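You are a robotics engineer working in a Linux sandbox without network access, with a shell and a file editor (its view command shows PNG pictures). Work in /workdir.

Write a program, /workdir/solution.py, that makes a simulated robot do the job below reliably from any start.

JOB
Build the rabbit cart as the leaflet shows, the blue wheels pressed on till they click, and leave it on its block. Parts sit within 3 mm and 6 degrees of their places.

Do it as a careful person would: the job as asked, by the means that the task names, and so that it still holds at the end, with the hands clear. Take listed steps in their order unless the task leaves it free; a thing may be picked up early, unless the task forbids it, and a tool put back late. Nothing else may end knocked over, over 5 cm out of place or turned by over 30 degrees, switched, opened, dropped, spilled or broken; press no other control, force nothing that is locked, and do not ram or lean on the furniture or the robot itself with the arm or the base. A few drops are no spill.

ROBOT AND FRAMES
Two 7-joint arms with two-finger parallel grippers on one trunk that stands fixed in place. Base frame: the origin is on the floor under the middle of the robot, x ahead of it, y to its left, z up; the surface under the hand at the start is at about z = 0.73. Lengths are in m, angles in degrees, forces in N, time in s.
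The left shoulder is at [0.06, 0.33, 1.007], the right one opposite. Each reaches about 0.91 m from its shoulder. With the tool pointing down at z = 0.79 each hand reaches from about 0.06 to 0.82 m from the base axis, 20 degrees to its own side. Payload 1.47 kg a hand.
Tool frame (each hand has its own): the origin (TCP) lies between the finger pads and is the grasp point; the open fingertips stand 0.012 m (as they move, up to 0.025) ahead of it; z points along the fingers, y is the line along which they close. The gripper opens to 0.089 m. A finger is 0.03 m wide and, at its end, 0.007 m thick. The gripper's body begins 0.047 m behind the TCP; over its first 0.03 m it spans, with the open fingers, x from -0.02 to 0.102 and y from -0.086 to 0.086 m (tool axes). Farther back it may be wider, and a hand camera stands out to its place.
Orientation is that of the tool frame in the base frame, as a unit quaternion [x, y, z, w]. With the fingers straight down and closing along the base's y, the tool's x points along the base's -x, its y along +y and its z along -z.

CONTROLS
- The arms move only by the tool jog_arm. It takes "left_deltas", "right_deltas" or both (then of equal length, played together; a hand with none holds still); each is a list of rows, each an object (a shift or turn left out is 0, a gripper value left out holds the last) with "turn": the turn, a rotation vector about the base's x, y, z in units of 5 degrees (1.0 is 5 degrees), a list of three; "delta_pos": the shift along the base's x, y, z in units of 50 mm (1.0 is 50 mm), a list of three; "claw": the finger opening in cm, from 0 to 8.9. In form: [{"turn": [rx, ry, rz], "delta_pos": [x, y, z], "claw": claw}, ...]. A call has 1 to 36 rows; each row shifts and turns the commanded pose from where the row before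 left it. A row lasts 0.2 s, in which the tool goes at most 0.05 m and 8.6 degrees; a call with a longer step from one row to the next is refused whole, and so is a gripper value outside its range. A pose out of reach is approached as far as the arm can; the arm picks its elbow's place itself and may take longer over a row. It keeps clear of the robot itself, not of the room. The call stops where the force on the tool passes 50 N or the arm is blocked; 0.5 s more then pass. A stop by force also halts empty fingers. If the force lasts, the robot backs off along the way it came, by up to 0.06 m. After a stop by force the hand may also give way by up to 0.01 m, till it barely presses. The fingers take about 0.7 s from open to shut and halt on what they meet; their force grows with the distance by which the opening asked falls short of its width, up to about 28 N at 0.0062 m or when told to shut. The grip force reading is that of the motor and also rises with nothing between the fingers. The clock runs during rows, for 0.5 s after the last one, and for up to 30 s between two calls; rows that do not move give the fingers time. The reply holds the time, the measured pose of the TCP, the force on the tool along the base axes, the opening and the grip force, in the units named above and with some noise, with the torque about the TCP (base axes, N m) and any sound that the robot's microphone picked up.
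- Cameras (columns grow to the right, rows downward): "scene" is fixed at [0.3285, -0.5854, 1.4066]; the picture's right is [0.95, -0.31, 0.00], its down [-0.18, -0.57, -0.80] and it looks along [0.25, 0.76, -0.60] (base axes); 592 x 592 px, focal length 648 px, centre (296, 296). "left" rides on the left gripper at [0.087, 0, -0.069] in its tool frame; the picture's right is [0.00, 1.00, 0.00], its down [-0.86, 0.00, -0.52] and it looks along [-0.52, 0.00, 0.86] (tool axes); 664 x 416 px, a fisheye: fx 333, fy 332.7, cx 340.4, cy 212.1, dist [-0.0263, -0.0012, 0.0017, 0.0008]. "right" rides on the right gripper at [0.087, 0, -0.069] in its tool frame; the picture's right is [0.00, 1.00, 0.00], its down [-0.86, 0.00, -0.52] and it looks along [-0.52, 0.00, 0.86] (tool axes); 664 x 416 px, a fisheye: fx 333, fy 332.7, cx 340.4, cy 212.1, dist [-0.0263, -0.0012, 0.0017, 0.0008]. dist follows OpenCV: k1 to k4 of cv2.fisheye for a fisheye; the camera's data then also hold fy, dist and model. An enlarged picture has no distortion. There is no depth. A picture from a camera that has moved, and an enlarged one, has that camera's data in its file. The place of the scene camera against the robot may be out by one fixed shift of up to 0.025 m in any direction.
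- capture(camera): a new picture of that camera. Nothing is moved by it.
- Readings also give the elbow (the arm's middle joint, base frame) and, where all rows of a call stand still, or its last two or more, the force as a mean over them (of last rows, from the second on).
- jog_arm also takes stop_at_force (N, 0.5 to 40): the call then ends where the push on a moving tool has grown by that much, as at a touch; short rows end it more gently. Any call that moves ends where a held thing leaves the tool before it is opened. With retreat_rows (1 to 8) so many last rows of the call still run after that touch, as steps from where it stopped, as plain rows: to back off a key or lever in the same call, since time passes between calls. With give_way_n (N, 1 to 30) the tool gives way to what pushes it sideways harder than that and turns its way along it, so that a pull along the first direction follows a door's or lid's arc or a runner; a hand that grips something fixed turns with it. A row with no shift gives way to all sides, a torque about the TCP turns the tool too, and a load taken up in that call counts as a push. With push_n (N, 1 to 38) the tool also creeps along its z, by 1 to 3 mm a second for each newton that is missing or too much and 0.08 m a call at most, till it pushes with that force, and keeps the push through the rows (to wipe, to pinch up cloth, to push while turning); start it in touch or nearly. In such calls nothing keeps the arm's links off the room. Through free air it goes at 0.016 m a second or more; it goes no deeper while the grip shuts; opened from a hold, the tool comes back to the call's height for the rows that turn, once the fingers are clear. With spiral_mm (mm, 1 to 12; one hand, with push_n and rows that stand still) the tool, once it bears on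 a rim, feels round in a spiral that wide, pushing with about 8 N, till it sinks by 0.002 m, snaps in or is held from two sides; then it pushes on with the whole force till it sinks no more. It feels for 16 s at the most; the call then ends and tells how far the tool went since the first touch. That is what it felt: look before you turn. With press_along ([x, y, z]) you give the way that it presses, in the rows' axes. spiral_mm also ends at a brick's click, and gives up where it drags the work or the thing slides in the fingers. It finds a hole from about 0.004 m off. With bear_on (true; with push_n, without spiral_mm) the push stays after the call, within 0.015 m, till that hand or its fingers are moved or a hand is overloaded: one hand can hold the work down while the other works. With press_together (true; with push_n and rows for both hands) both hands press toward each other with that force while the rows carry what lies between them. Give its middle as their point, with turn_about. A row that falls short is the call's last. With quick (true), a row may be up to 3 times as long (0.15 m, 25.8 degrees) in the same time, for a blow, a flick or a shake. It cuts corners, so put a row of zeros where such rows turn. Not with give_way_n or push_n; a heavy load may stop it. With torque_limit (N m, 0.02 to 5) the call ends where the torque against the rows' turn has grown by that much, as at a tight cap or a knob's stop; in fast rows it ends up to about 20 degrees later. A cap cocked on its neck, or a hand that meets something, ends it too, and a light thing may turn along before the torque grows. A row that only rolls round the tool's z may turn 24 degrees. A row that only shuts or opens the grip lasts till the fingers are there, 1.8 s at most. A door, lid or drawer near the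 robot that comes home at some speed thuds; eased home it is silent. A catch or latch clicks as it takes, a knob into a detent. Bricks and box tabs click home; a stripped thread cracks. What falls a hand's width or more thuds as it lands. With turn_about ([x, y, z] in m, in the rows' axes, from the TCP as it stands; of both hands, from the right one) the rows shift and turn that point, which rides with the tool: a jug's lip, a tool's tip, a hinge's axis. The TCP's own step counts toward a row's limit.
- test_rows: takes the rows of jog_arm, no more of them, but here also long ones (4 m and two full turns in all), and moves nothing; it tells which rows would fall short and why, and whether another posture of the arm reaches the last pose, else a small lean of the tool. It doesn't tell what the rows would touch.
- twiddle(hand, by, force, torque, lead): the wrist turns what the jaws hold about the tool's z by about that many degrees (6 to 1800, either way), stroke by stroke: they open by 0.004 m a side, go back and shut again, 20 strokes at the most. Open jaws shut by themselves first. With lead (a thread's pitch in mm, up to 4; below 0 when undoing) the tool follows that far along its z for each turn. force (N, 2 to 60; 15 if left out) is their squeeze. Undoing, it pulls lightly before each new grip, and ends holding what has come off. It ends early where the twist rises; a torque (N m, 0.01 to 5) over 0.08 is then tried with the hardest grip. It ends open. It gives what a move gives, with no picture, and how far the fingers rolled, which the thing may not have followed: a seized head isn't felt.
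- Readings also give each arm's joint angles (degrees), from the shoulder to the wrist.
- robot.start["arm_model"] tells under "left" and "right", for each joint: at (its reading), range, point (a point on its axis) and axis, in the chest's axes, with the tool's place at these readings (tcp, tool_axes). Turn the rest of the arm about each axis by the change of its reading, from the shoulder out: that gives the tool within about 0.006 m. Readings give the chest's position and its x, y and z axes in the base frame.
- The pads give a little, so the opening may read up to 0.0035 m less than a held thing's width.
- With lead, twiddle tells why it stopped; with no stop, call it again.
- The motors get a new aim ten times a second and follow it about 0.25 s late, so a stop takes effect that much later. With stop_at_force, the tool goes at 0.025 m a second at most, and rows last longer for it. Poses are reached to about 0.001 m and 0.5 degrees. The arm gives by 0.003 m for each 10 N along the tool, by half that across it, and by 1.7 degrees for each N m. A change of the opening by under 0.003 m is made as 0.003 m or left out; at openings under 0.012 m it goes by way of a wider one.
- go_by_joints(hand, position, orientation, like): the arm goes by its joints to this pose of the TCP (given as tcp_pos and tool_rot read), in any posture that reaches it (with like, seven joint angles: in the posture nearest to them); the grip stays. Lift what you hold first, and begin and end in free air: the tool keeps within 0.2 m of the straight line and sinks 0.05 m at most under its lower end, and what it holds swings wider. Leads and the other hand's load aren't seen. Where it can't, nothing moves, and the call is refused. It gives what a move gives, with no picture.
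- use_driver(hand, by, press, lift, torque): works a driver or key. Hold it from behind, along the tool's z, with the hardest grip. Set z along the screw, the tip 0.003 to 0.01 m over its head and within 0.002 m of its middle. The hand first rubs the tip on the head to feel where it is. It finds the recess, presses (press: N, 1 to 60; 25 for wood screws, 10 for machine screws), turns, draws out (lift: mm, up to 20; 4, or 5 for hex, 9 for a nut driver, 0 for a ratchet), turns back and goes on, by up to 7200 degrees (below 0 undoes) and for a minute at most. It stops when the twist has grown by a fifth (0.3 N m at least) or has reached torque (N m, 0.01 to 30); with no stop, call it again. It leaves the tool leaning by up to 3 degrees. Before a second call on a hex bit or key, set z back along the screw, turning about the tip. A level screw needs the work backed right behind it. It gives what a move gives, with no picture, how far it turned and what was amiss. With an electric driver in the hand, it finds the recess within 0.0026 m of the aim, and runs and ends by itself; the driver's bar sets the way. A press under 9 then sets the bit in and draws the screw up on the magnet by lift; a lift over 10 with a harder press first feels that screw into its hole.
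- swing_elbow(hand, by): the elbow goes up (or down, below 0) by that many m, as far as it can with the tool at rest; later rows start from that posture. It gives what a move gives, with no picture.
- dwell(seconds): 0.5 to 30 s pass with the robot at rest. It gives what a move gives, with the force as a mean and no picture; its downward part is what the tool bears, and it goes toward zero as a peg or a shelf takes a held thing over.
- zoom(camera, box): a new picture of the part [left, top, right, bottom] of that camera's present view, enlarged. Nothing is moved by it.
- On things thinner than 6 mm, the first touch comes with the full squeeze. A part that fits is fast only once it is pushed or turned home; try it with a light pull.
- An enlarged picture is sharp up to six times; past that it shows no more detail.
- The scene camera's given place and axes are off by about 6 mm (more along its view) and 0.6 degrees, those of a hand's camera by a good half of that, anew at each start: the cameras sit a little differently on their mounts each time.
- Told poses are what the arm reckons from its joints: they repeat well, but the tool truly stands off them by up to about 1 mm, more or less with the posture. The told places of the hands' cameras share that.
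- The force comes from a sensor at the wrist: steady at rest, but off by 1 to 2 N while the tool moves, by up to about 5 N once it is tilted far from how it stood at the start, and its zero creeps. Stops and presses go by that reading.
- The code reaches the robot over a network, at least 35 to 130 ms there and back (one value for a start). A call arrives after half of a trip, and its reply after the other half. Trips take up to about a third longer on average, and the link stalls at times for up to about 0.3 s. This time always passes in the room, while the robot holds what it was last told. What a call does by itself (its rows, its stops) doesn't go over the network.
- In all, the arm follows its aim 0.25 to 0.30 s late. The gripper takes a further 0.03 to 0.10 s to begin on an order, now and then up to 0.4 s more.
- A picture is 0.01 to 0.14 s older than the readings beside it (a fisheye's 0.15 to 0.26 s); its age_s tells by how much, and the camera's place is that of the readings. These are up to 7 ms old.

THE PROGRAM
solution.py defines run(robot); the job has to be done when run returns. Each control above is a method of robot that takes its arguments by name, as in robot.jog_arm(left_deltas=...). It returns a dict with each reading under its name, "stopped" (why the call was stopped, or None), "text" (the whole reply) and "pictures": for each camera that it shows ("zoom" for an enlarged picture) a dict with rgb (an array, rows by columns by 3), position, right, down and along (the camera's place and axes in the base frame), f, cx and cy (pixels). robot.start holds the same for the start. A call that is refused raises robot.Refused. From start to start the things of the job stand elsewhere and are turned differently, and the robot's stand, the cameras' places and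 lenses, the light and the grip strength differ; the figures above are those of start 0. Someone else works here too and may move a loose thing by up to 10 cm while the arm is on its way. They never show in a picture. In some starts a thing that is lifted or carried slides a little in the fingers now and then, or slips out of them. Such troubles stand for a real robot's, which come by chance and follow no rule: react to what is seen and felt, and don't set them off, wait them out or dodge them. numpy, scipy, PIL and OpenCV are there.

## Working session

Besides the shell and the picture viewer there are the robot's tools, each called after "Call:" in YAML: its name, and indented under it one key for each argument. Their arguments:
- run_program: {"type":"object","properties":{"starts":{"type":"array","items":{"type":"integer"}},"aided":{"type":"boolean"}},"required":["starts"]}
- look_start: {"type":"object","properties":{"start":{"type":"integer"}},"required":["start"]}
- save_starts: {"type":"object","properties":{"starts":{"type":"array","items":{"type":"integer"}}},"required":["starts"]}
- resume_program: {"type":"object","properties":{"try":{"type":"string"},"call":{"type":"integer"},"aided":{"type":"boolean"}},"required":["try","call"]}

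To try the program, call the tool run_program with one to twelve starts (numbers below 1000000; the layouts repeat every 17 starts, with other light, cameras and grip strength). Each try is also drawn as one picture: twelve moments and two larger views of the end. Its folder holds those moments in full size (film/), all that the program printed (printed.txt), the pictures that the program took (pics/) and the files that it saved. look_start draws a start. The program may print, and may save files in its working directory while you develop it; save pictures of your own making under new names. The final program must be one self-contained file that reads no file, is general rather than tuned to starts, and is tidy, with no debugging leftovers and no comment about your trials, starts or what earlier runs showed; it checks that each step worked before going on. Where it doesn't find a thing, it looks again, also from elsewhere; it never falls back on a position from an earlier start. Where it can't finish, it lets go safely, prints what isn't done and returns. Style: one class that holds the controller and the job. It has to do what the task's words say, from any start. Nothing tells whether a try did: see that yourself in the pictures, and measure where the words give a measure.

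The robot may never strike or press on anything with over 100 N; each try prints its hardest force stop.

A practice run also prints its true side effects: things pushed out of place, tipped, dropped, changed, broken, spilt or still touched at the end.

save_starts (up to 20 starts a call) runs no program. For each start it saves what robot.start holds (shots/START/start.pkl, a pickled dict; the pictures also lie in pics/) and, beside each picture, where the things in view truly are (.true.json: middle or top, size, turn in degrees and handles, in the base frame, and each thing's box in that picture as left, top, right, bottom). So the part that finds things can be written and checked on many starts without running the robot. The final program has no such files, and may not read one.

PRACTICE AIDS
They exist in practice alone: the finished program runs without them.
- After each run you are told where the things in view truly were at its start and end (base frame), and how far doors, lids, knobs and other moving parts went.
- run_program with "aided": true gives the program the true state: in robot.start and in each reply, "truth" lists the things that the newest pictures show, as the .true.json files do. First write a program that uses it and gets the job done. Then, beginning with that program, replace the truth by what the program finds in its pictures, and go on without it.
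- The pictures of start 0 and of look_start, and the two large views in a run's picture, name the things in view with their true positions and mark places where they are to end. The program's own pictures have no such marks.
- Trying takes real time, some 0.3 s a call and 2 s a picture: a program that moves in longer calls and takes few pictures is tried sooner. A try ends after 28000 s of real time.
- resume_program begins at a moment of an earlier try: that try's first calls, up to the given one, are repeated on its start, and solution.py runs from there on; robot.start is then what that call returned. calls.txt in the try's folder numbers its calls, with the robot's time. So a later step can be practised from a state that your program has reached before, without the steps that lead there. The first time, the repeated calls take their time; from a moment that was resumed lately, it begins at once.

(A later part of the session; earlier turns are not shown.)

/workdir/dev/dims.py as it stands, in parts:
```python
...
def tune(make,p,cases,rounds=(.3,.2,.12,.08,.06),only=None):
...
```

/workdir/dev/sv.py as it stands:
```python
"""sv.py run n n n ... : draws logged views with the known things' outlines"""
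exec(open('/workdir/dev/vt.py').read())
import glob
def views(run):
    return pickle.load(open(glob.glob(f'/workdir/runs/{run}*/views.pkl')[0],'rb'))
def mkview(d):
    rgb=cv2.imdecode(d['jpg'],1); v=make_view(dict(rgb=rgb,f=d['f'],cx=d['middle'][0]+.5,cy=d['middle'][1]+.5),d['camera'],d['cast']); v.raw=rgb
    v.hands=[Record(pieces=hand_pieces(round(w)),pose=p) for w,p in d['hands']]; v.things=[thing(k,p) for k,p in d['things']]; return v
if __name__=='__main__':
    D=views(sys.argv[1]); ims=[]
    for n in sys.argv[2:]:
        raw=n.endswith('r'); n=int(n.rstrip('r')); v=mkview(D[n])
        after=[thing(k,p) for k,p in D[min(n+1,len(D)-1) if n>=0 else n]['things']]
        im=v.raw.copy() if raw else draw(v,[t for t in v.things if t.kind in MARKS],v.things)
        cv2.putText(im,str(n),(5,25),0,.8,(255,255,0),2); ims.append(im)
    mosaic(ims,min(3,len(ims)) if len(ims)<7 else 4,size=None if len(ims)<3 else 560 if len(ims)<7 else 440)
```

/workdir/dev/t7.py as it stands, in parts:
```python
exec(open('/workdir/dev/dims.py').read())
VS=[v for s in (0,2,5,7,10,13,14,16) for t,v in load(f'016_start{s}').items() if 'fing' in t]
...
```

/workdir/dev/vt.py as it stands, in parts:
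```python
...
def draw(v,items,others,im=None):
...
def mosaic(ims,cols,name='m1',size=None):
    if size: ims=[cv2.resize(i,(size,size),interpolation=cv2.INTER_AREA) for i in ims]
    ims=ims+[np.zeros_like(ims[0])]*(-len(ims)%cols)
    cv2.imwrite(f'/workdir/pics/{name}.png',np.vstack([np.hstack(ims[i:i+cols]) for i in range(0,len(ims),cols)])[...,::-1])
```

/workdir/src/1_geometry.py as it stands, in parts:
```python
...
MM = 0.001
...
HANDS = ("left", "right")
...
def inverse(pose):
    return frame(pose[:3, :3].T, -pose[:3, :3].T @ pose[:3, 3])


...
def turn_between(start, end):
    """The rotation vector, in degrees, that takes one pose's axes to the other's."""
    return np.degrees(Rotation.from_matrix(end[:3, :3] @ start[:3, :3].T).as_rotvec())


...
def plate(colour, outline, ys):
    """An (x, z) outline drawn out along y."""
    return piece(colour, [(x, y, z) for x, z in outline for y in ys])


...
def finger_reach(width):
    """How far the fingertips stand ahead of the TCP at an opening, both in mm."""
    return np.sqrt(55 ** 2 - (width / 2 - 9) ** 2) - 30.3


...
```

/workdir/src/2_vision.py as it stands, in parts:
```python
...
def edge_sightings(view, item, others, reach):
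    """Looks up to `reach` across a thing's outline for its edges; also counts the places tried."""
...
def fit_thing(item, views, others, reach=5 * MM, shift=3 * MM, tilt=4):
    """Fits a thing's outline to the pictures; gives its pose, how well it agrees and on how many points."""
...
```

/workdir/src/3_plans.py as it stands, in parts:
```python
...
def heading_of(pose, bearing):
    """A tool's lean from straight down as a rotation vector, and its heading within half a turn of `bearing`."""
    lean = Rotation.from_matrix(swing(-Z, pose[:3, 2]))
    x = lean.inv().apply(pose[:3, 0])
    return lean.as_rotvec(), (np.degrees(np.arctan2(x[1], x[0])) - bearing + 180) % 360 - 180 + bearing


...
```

View /workdir/pics/m1.png

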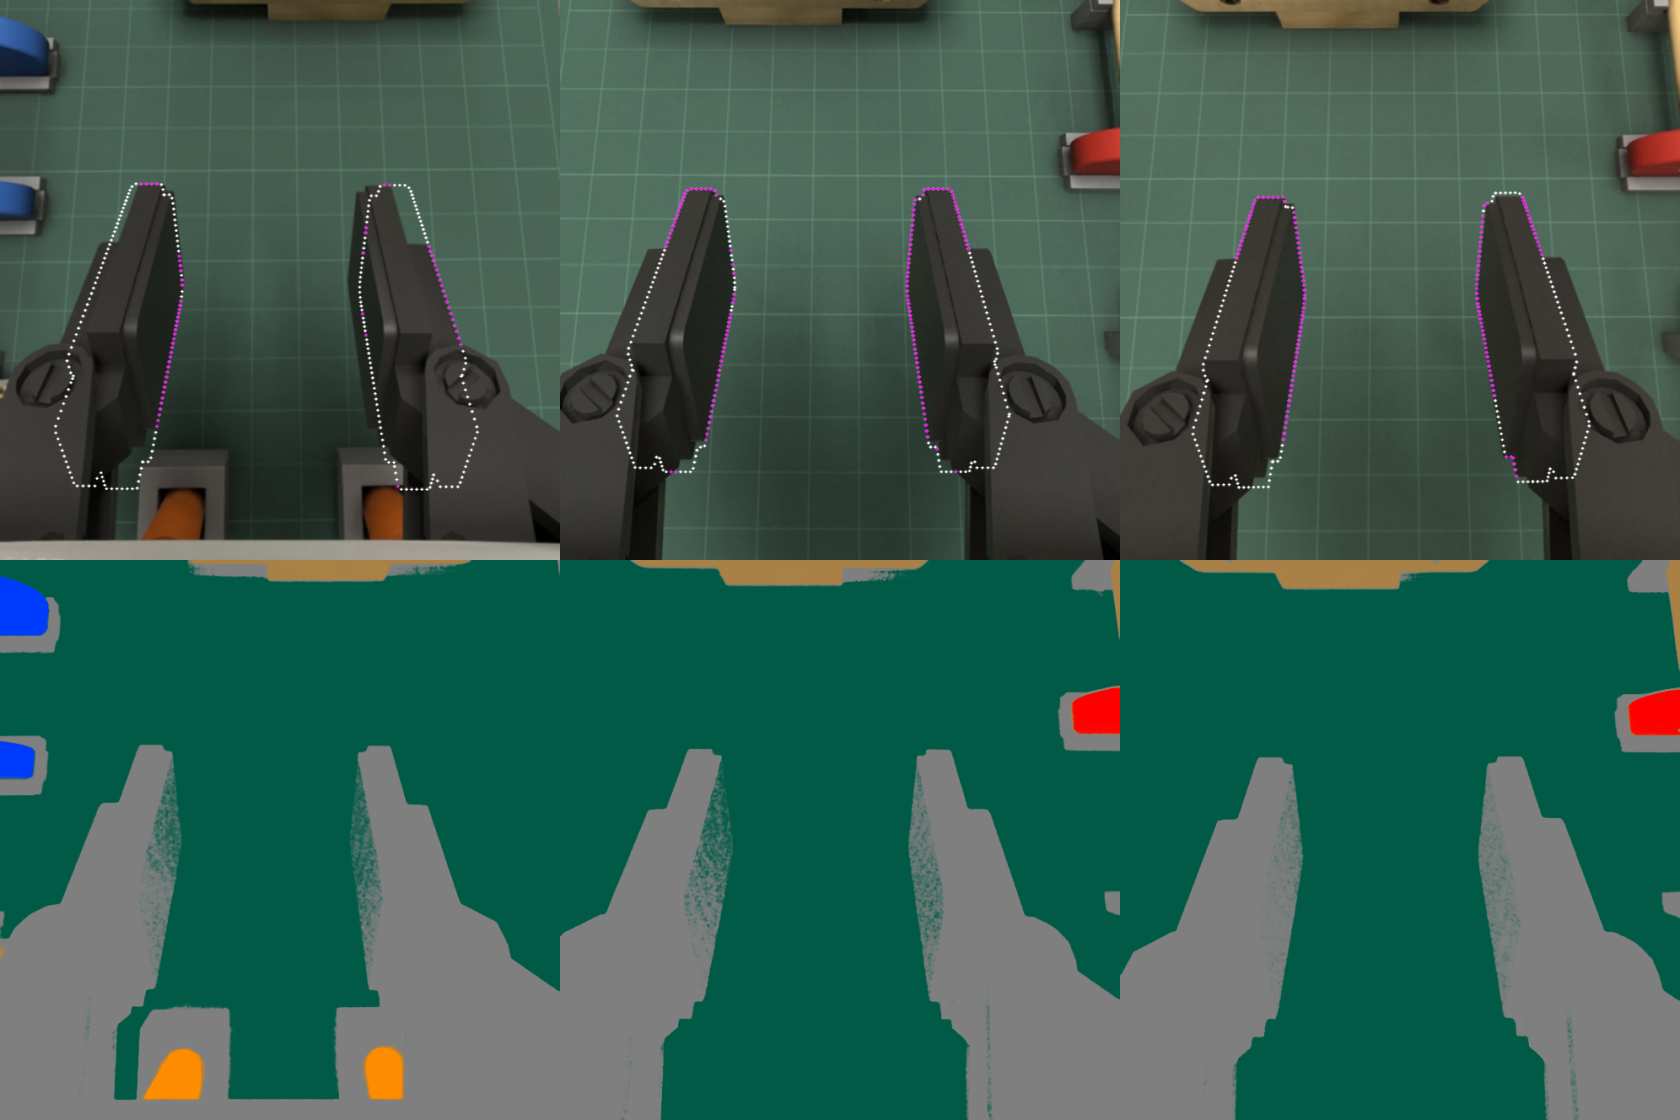

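```bash
cd /workdir && cat dev/dims.py; cat > /tmp/q.py <<'E'
exec(open('/workdir/dev/sv.py').read().split("if __name__")[0])
for run in ('021_start8','021_start2'):
    D=views(run)
    for hand in HANDS:
        ref=None
        for n,d in enumerate(D):
            if d['hand']!=hand or n<8 and hand=='right' or n<4: continue
            w,tool=d['hands'][HANDS.index(hand)]
            E=inverse(tool)@d['camera']
            if ref is None: ref=E
            l,h=heading_of(tool,0)
            if n%3==0 or d['f']>500: print(run,hand,n,'f%d'%d['f'],'h%.0f'%h,np.degrees(l[:2]).round(),tool[:3,:3]@turn_between(ref,E))
E
python /tmp/q.py
```

```text
exec(open('/workdir/dev/vt.py').read())
OFF=np.array([.17,.16,-.12])*MM
def resid(make,p,cases):
    """cases: (index of item in make(p), view, others)"""
    items=make(p); out=[]
    for i,v,oth in cases:
        it=items[i]; oth=oth+[x for x in items if x is not it]
        seen,n=edge_sightings(v,it,oth,.001)
        out.append(np.c_[(seen[:,:3]*seen[:,3:6]).sum(1)-seen[:,6],seen[:,7]])
    return np.vstack(out)
def cost(make,p,cases):
    r=resid(make,p,cases); return np.mean(np.log1p((r[:,0]/r[:,1])**2))
def tune(make,p,cases,rounds=(.3,.2,.12,.08,.06),only=None):
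    p=dict(p); c=cost(make,p,cases); print('start %.3f'%c)
    for h in rounds:
        for k in (only or p):
            a,b=[cost(make,{**p,k:p[k]+s*h},cases) for s in(-1,1)]
            d=np.clip((a-b)/2/max(a+b-2*c,1e-6),-2,2)*h
            c2=cost(make,{**p,k:p[k]+d},cases)
            if c2<c: p[k]+=d; c=c2
        print('%.3f'%c,{k:round(float(v),2) for k,v in p.items()},flush=True)
    return p
021_start8 left 9 f343 h-20 [ -7. -18.] [-0.28 -0.08 -0.07]
021_start8 left 16 f554 h-90 [-40.   0.] [ 0.03  0.34 -0.29]
021_start8 left 18 f366 h-90 [-40.   0.] [-0.15  0.43 -0.21]
021_start8 left 21 f328 h-90 [-40.   0.] [-0.13  0.36 -0.23]
021_start8 left 24 f554 h-90 [-39.  -0.] [-0.08  0.33 -0.23]
021_start8 left 27 f362 h-90 [-40.   0.] [-0.17  0.44 -0.3 ]
021_start8 left 30 f323 h-90 [-40.   0.] [-0.18  0.47 -0.14]
021_start8 left 33 f310 h-90 [-45.  -1.] [-0.05  0.43 -0.28]
021_start8 left 56 f556 h-90 [-60.  -0.] [-0.16  0.63 -0.52]
021_start8 left 58 f570 h-90 [-60.  -0.] [-0.16  0.64 -0.52]
021_start8 left 60 f577 h-90 [-60.  -0.] [-0.16  0.64 -0.52]
021_start8 left 62 f577 h-90 [-60.  -0.] [-0.16  0.65 -0.52]
021_start8 left 64 f570 h-90 [-60.  -0.] [-0.16  0.64 -0.52]
021_start8 left 66 f577 h-90 [-60.  -0.] [-0.16  0.64 -0.52]
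021_start8 left 68 f594 h-90 [-60.  -0.] [-0.16  0.64 -0.52]
021_start8 left 70 f591 h-90 [-60.  -0.] [-0.17  0.65 -0.52]
021_start8 left 78 f501 h-90 [-60.  -0.] [-0.16  0.25 -0.5 ]
021_start8 left 84 f536 h-90 [-60.  -0.] [-0.18  0.28 -0.42]
021_start8 left 86 f553 h-90 [-60.  -0.] [-0.19  0.28 -0.42]
021_start8 left 88 f585 h-90 [-60.  -0.] [-0.21  0.27 -0.42]
021_start8 left 90 f585 h-90 [-60.  -0.] [-0.17  0.31 -0.42]
021_start8 left 93 f316 h-90 [-18.   0.] [-0.17  0.29 -0.1 ]
021_start8 right 12 f285 h90 [ 0. -0.] [0. 0. 0.]
021_start8 right 15 f384 h90 [30. -0.] [-0.02  0.   -0.04]
021_start8 right 34 f521 h90 [30.  0.] [ 0.14 -0.02 -0.04]
021_start8 right 36 f291 h91 [30.  0.] [0.02 0.01 0.01]
021_start8 right 39 f294 h91 [30.  0.] [-0.02  0.02 -0.03]
021_start8 right 42 f334 h90 [45. -0.] [ 0.09  0.08 -0.05]
021_start8 right 45 f536 h90 [20. -0.] [ 0.1   0.11 -0.11]
021_start8 right 48 f290 h91 [19.  0.] [ 0.06  0.04 -0.06]
021_start8 right 51 f342 h91 [45.  1.] [ 0.03 -0.04 -0.03]
021_start8 right 54 f527 h-0 [ -0. -20.] [ 0.   -0.14 -0.05]
021_start8 right 57 f343 h-1 [  1. -20.] [ 0.18  0.04 -0.04]
021_start8 right 63 f327 h0 [  0. -20.] [ 0.02 -0.1  -0.06]
021_start8 right 69 f312 h0 [  0. -20.] [ 0.12 -0.09 -0.04]
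021_start8 right 72 f562 h60 [ 17. -10.] [ 0.08  0.04 -0.1 ]
021_start8 right 75 f374 h60 [ 17. -10.] [ 0.02  0.08 -0.05]
021_start8 right 81 f484 h60 [ 17. -10.] [ 0.11  0.04 -0.12]
021_start8 right 82 f565 h60 [ 26. -15.] [ 0.04  0.09 -0.03]
021_start8 right 87 f364 h70 [ 28. -10.] [0.1  0.04 0.01]
021_start2 left 9 f362 h-90 [-20.  -0.] [0. 0. 0.]
021_start2 left 12 f311 h-95 [-25. -19.] [0.05 0.12 0.02]
021_start2 left 15 f297 h-94 [-25. -19.] [-0.01  0.07 -0.04]
021_start2 left 17 f562 h-90 [-40.   0.] [ 0.03 -0.03 -0.05]
021_start2 left 18 f414 h-90 [-40.  -0.] [-0.04  0.04 -0.05]
021_start2 left 21 f354 h-90 [-40.  -0.] [ 0.02  0.06 -0.16]
021_start2 left 24 f330 h-90 [-40.  -0.] [ 0.03  0.04 -0.11]
021_start2 left 27 f347 h-98 [-46. -16.] [-0.03 -0.02 -0.02]
021_start2 left 51 f315 h-90 [-50.   0.] [-0.04 -0.07  0.01]
021_start2 left 57 f556 h-90 [-60.   0.] [-0.05  0.    0.02]
021_start2 left 59 f572 h-90 [-60.   0.] [-0.04  0.01  0.03]
021_start2 left 61 f582 h-90 [-60.   0.] [-0.05  0.01  0.03]
021_start2 left 63 f599 h-90 [-60.   0.] [-0.05  0.01  0.03]
021_start2 left 65 f596 h-90 [-60.   0.] [-0.05  0.02  0.03]
021_start2 left 69 f449 h-90 [-60.   0.] [-0.02 -0.03 -0.01]
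021_start2 left 73 f505 h-90 [-60.   0.] [-0.01 -0.05 -0.02]
021_start2 left 75 f503 h-90 [-60.   0.] [-0.03 -0.05  0.  ]
021_start2 left 79 f532 h-90 [-60.   0.] [-0.08 -0.05 -0.01]
021_start2 left 81 f548 h-90 [-60.   0.] [-0.06 -0.03 -0.01]
021_start2 left 83 f579 h-90 [-60.   0.] [-0.06 -0.02 -0.01]
021_start2 left 85 f581 h-90 [-60.   0.] [-0.07  0.   -0.01]
021_start2 left 87 f316 h-90 [-50.  -0.] [-0.03  0.04 -0.09]
021_start2 right 29 f524 h90 [30. -0.] [0. 0. 0.]
021_start2 right 30 f389 h90 [30. -0.] [ 0.05  0.02 -0.04]
021_start2 right 33 f294 h96 [ 31. -18.] [ 0.17  0.06 -0.02]
021_start2 right 36 f334 h98 [ 46. -15.] [0.17 0.05 0.09]
021_start2 right 39 f534 h90 [19. -0.] [0.09 0.02 0.01]
021_start2 right 42 f302 h91 [18. -0.] [0.06 0.07 0.02]
021_start2 right 45 f338 h91 [45.  1.] [ 0.09  0.01 -0.01]
021_start2 right 48 f527 h-0 [  0. -20.] [ 0.07 -0.13 -0.01]
021_start2 right 54 f316 h90 [18. -0.] [ 0.07 -0.02 -0.03]
021_start2 right 55 f529 h-0 [ -0. -20.] [ 0.15 -0.11 -0.01]
021_start2 right 60 f336 h1 [  1. -21.] [ 0.21 -0.12  0.1 ]
021_start2 right 66 f458 h1 [  1. -21.] [ 0.21 -0.1   0.09]
021_start2 right 67 f561 h60 [ 26. -15.] [ 0.   -0.06 -0.03]
021_start2 right 72 f364 h50 [ 23. -20.] [0.12 0.07 0.05]
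021_start2 right 77 f566 h60 [ 35. -20.] [0.04 0.01 0.  ]
021_start2 right 78 f440 h60 [ 35. -20.] [ 0.18 -0.   -0.02]
021_start2 right 84 f337 h70 [ 38. -13.] [ 0.18 -0.1   0.01]
021_start2 right 90 f314 h90 [18. -0.] [ 0.14  0.02 -0.02]
```

```bash
cd /workdir && cat > /tmp/q.py <<'E'
exec(open('/workdir/dev/sv.py').read().split("if __name__")[0])
exec(open('/workdir/dev/dims.py').read().split('\n',1)[1])
def fp(width,p,colour='dark'):
    def rounded(half_width, front, radius, length):
        corner = [(half_width - radius, 0), (half_width - 0.3 * radius, 0.3 * radius),(half_width, radius), (half_width, length)]
        return [(side * x, front - back) for side in (-1, 1) for x, back in corner]
    tip = finger_reach(width)
    layers = [(rounded(p['pw'], tip - p['pb'], 3, 37), 0, 1.8), (rounded(p['w'], tip, p['r'], 41), 1.8, p['t']), (rounded(p['bw'], tip - p['bb'], 0, 36), 6, p['bt'])]
    return [plate(colour, outline, (side * (width / 2 + inner), side * (width / 2 + outer))) for side in (-1, 1) for outline, inner, outer in layers]
p=dict(pw=14.2,pb=1,w=16.6,r=4,t=6.9,bw=9,bb=12,bt=13)
C=[]
for run,n in (('021_start1',7),('021_start1',3),('021_start2',3),('021_start2',7),('021_start8',3),('021_start8',7)):
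    D=views(run); v=mkview(D[n]); h=HANDS.index(D[n]['hand']); w,tool=D[n]['hands'][h]; v.hands=[]
    C.append(Record(v=v,w=w,tool=tool,pose=tool))
for it in range(2):
    ims=[]
    for c in C:
        F=Record(pieces=fp(c.w,p),pose=c.tool)
        c.pose,a,t=fit_thing(F,[c.v],c.v.things,9*MM,8*MM,.3); print(c.w,'%.2f'%a,t,(inverse(c.tool)@c.pose)[:3,3]*1000,turn_between(c.tool,c.pose))
        ims.append(draw(c.v,[Record(pieces=F.pieces,pose=c.pose)],c.v.things))
    mosaic(ims,3,size=560)
    if it: break
    def cost(make,p,cases):
        out=[]
        for c in C:
            seen,n=edge_sightings(c.v,Record(pieces=fp(c.w,p),pose=c.pose),c.v.things,.0015)
            out.append(((seen[:,:3]*seen[:,3:6]).sum(1)-seen[:,6])/seen[:,7])
        return np.mean(np.log1p(np.minimum(np.hstack(out)**2,50)))
    p=tune(None,p,None,rounds=(.5,.3,.2),only=['bt','bb'])
E
python /tmp/q.py
```

```text
39.199999999999996 0.51 302 [-0.93 -2.31  2.89] [-0.08  0.03  0.01]
40.300000000000004 0.52 304 [ 0.63 -3.13  0.46] [ 0.07 -0.07 -0.08]
39.6 0.52 300 [-2.97 -0.84  4.41] [ 0.04 -0.04 -0.07]
39.6 0.51 306 [ 2.61 -3.22 -2.46] [-0.03 -0.05 -0.01]
39.699999999999996 0.52 310 [ 0.56 -1.77 -1.83] [ 0.07 -0.03 -0.68]
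39.699999999999996 0.51 303 [-2.22 -3.5   2.61] [ 0.01 -0.02 -0.04]
start 1.301
1.090 {'pw': 14.2, 'pb': 1.0, 'w': 16.6, 'r': 4.0, 't': 6.9, 'bw': 9.0, 'bb': 12.12, 'bt': 14.0}
0.882 {'pw': 14.2, 'pb': 1.0, 'w': 16.6, 'r': 4.0, 't': 6.9, 'bw': 9.0, 'bb': 12.09, 'bt': 13.4}
0.823 {'pw': 14.2, 'pb': 1.0, 'w': 16.6, 'r': 4.0, 't': 6.9, 'bw': 9.0, 'bb': 12.09, 'bt': 13.8}
39.199999999999996 0.66 307 [-1.25 -2.33  3.2 ] [ 0.05 -0.    0.  ]
40.300000000000004 0.67 307 [ 0.4  -3.13  0.66] [-0.09 -0.08 -0.08]
39.6 0.67 306 [-3.21 -0.84  4.66] [-0.1  -0.04 -0.07]
39.6 0.66 309 [ 2.4  -3.23 -2.27] [ 0.1  -0.06 -0.  ]
39.699999999999996 0.67 313 [ 0.34 -1.81 -1.66] [-0.    0.01 -0.74]
39.699999999999996 0.67 308 [-2.36 -3.5   2.76] [ 0.07 -0.01 -0.06]
```

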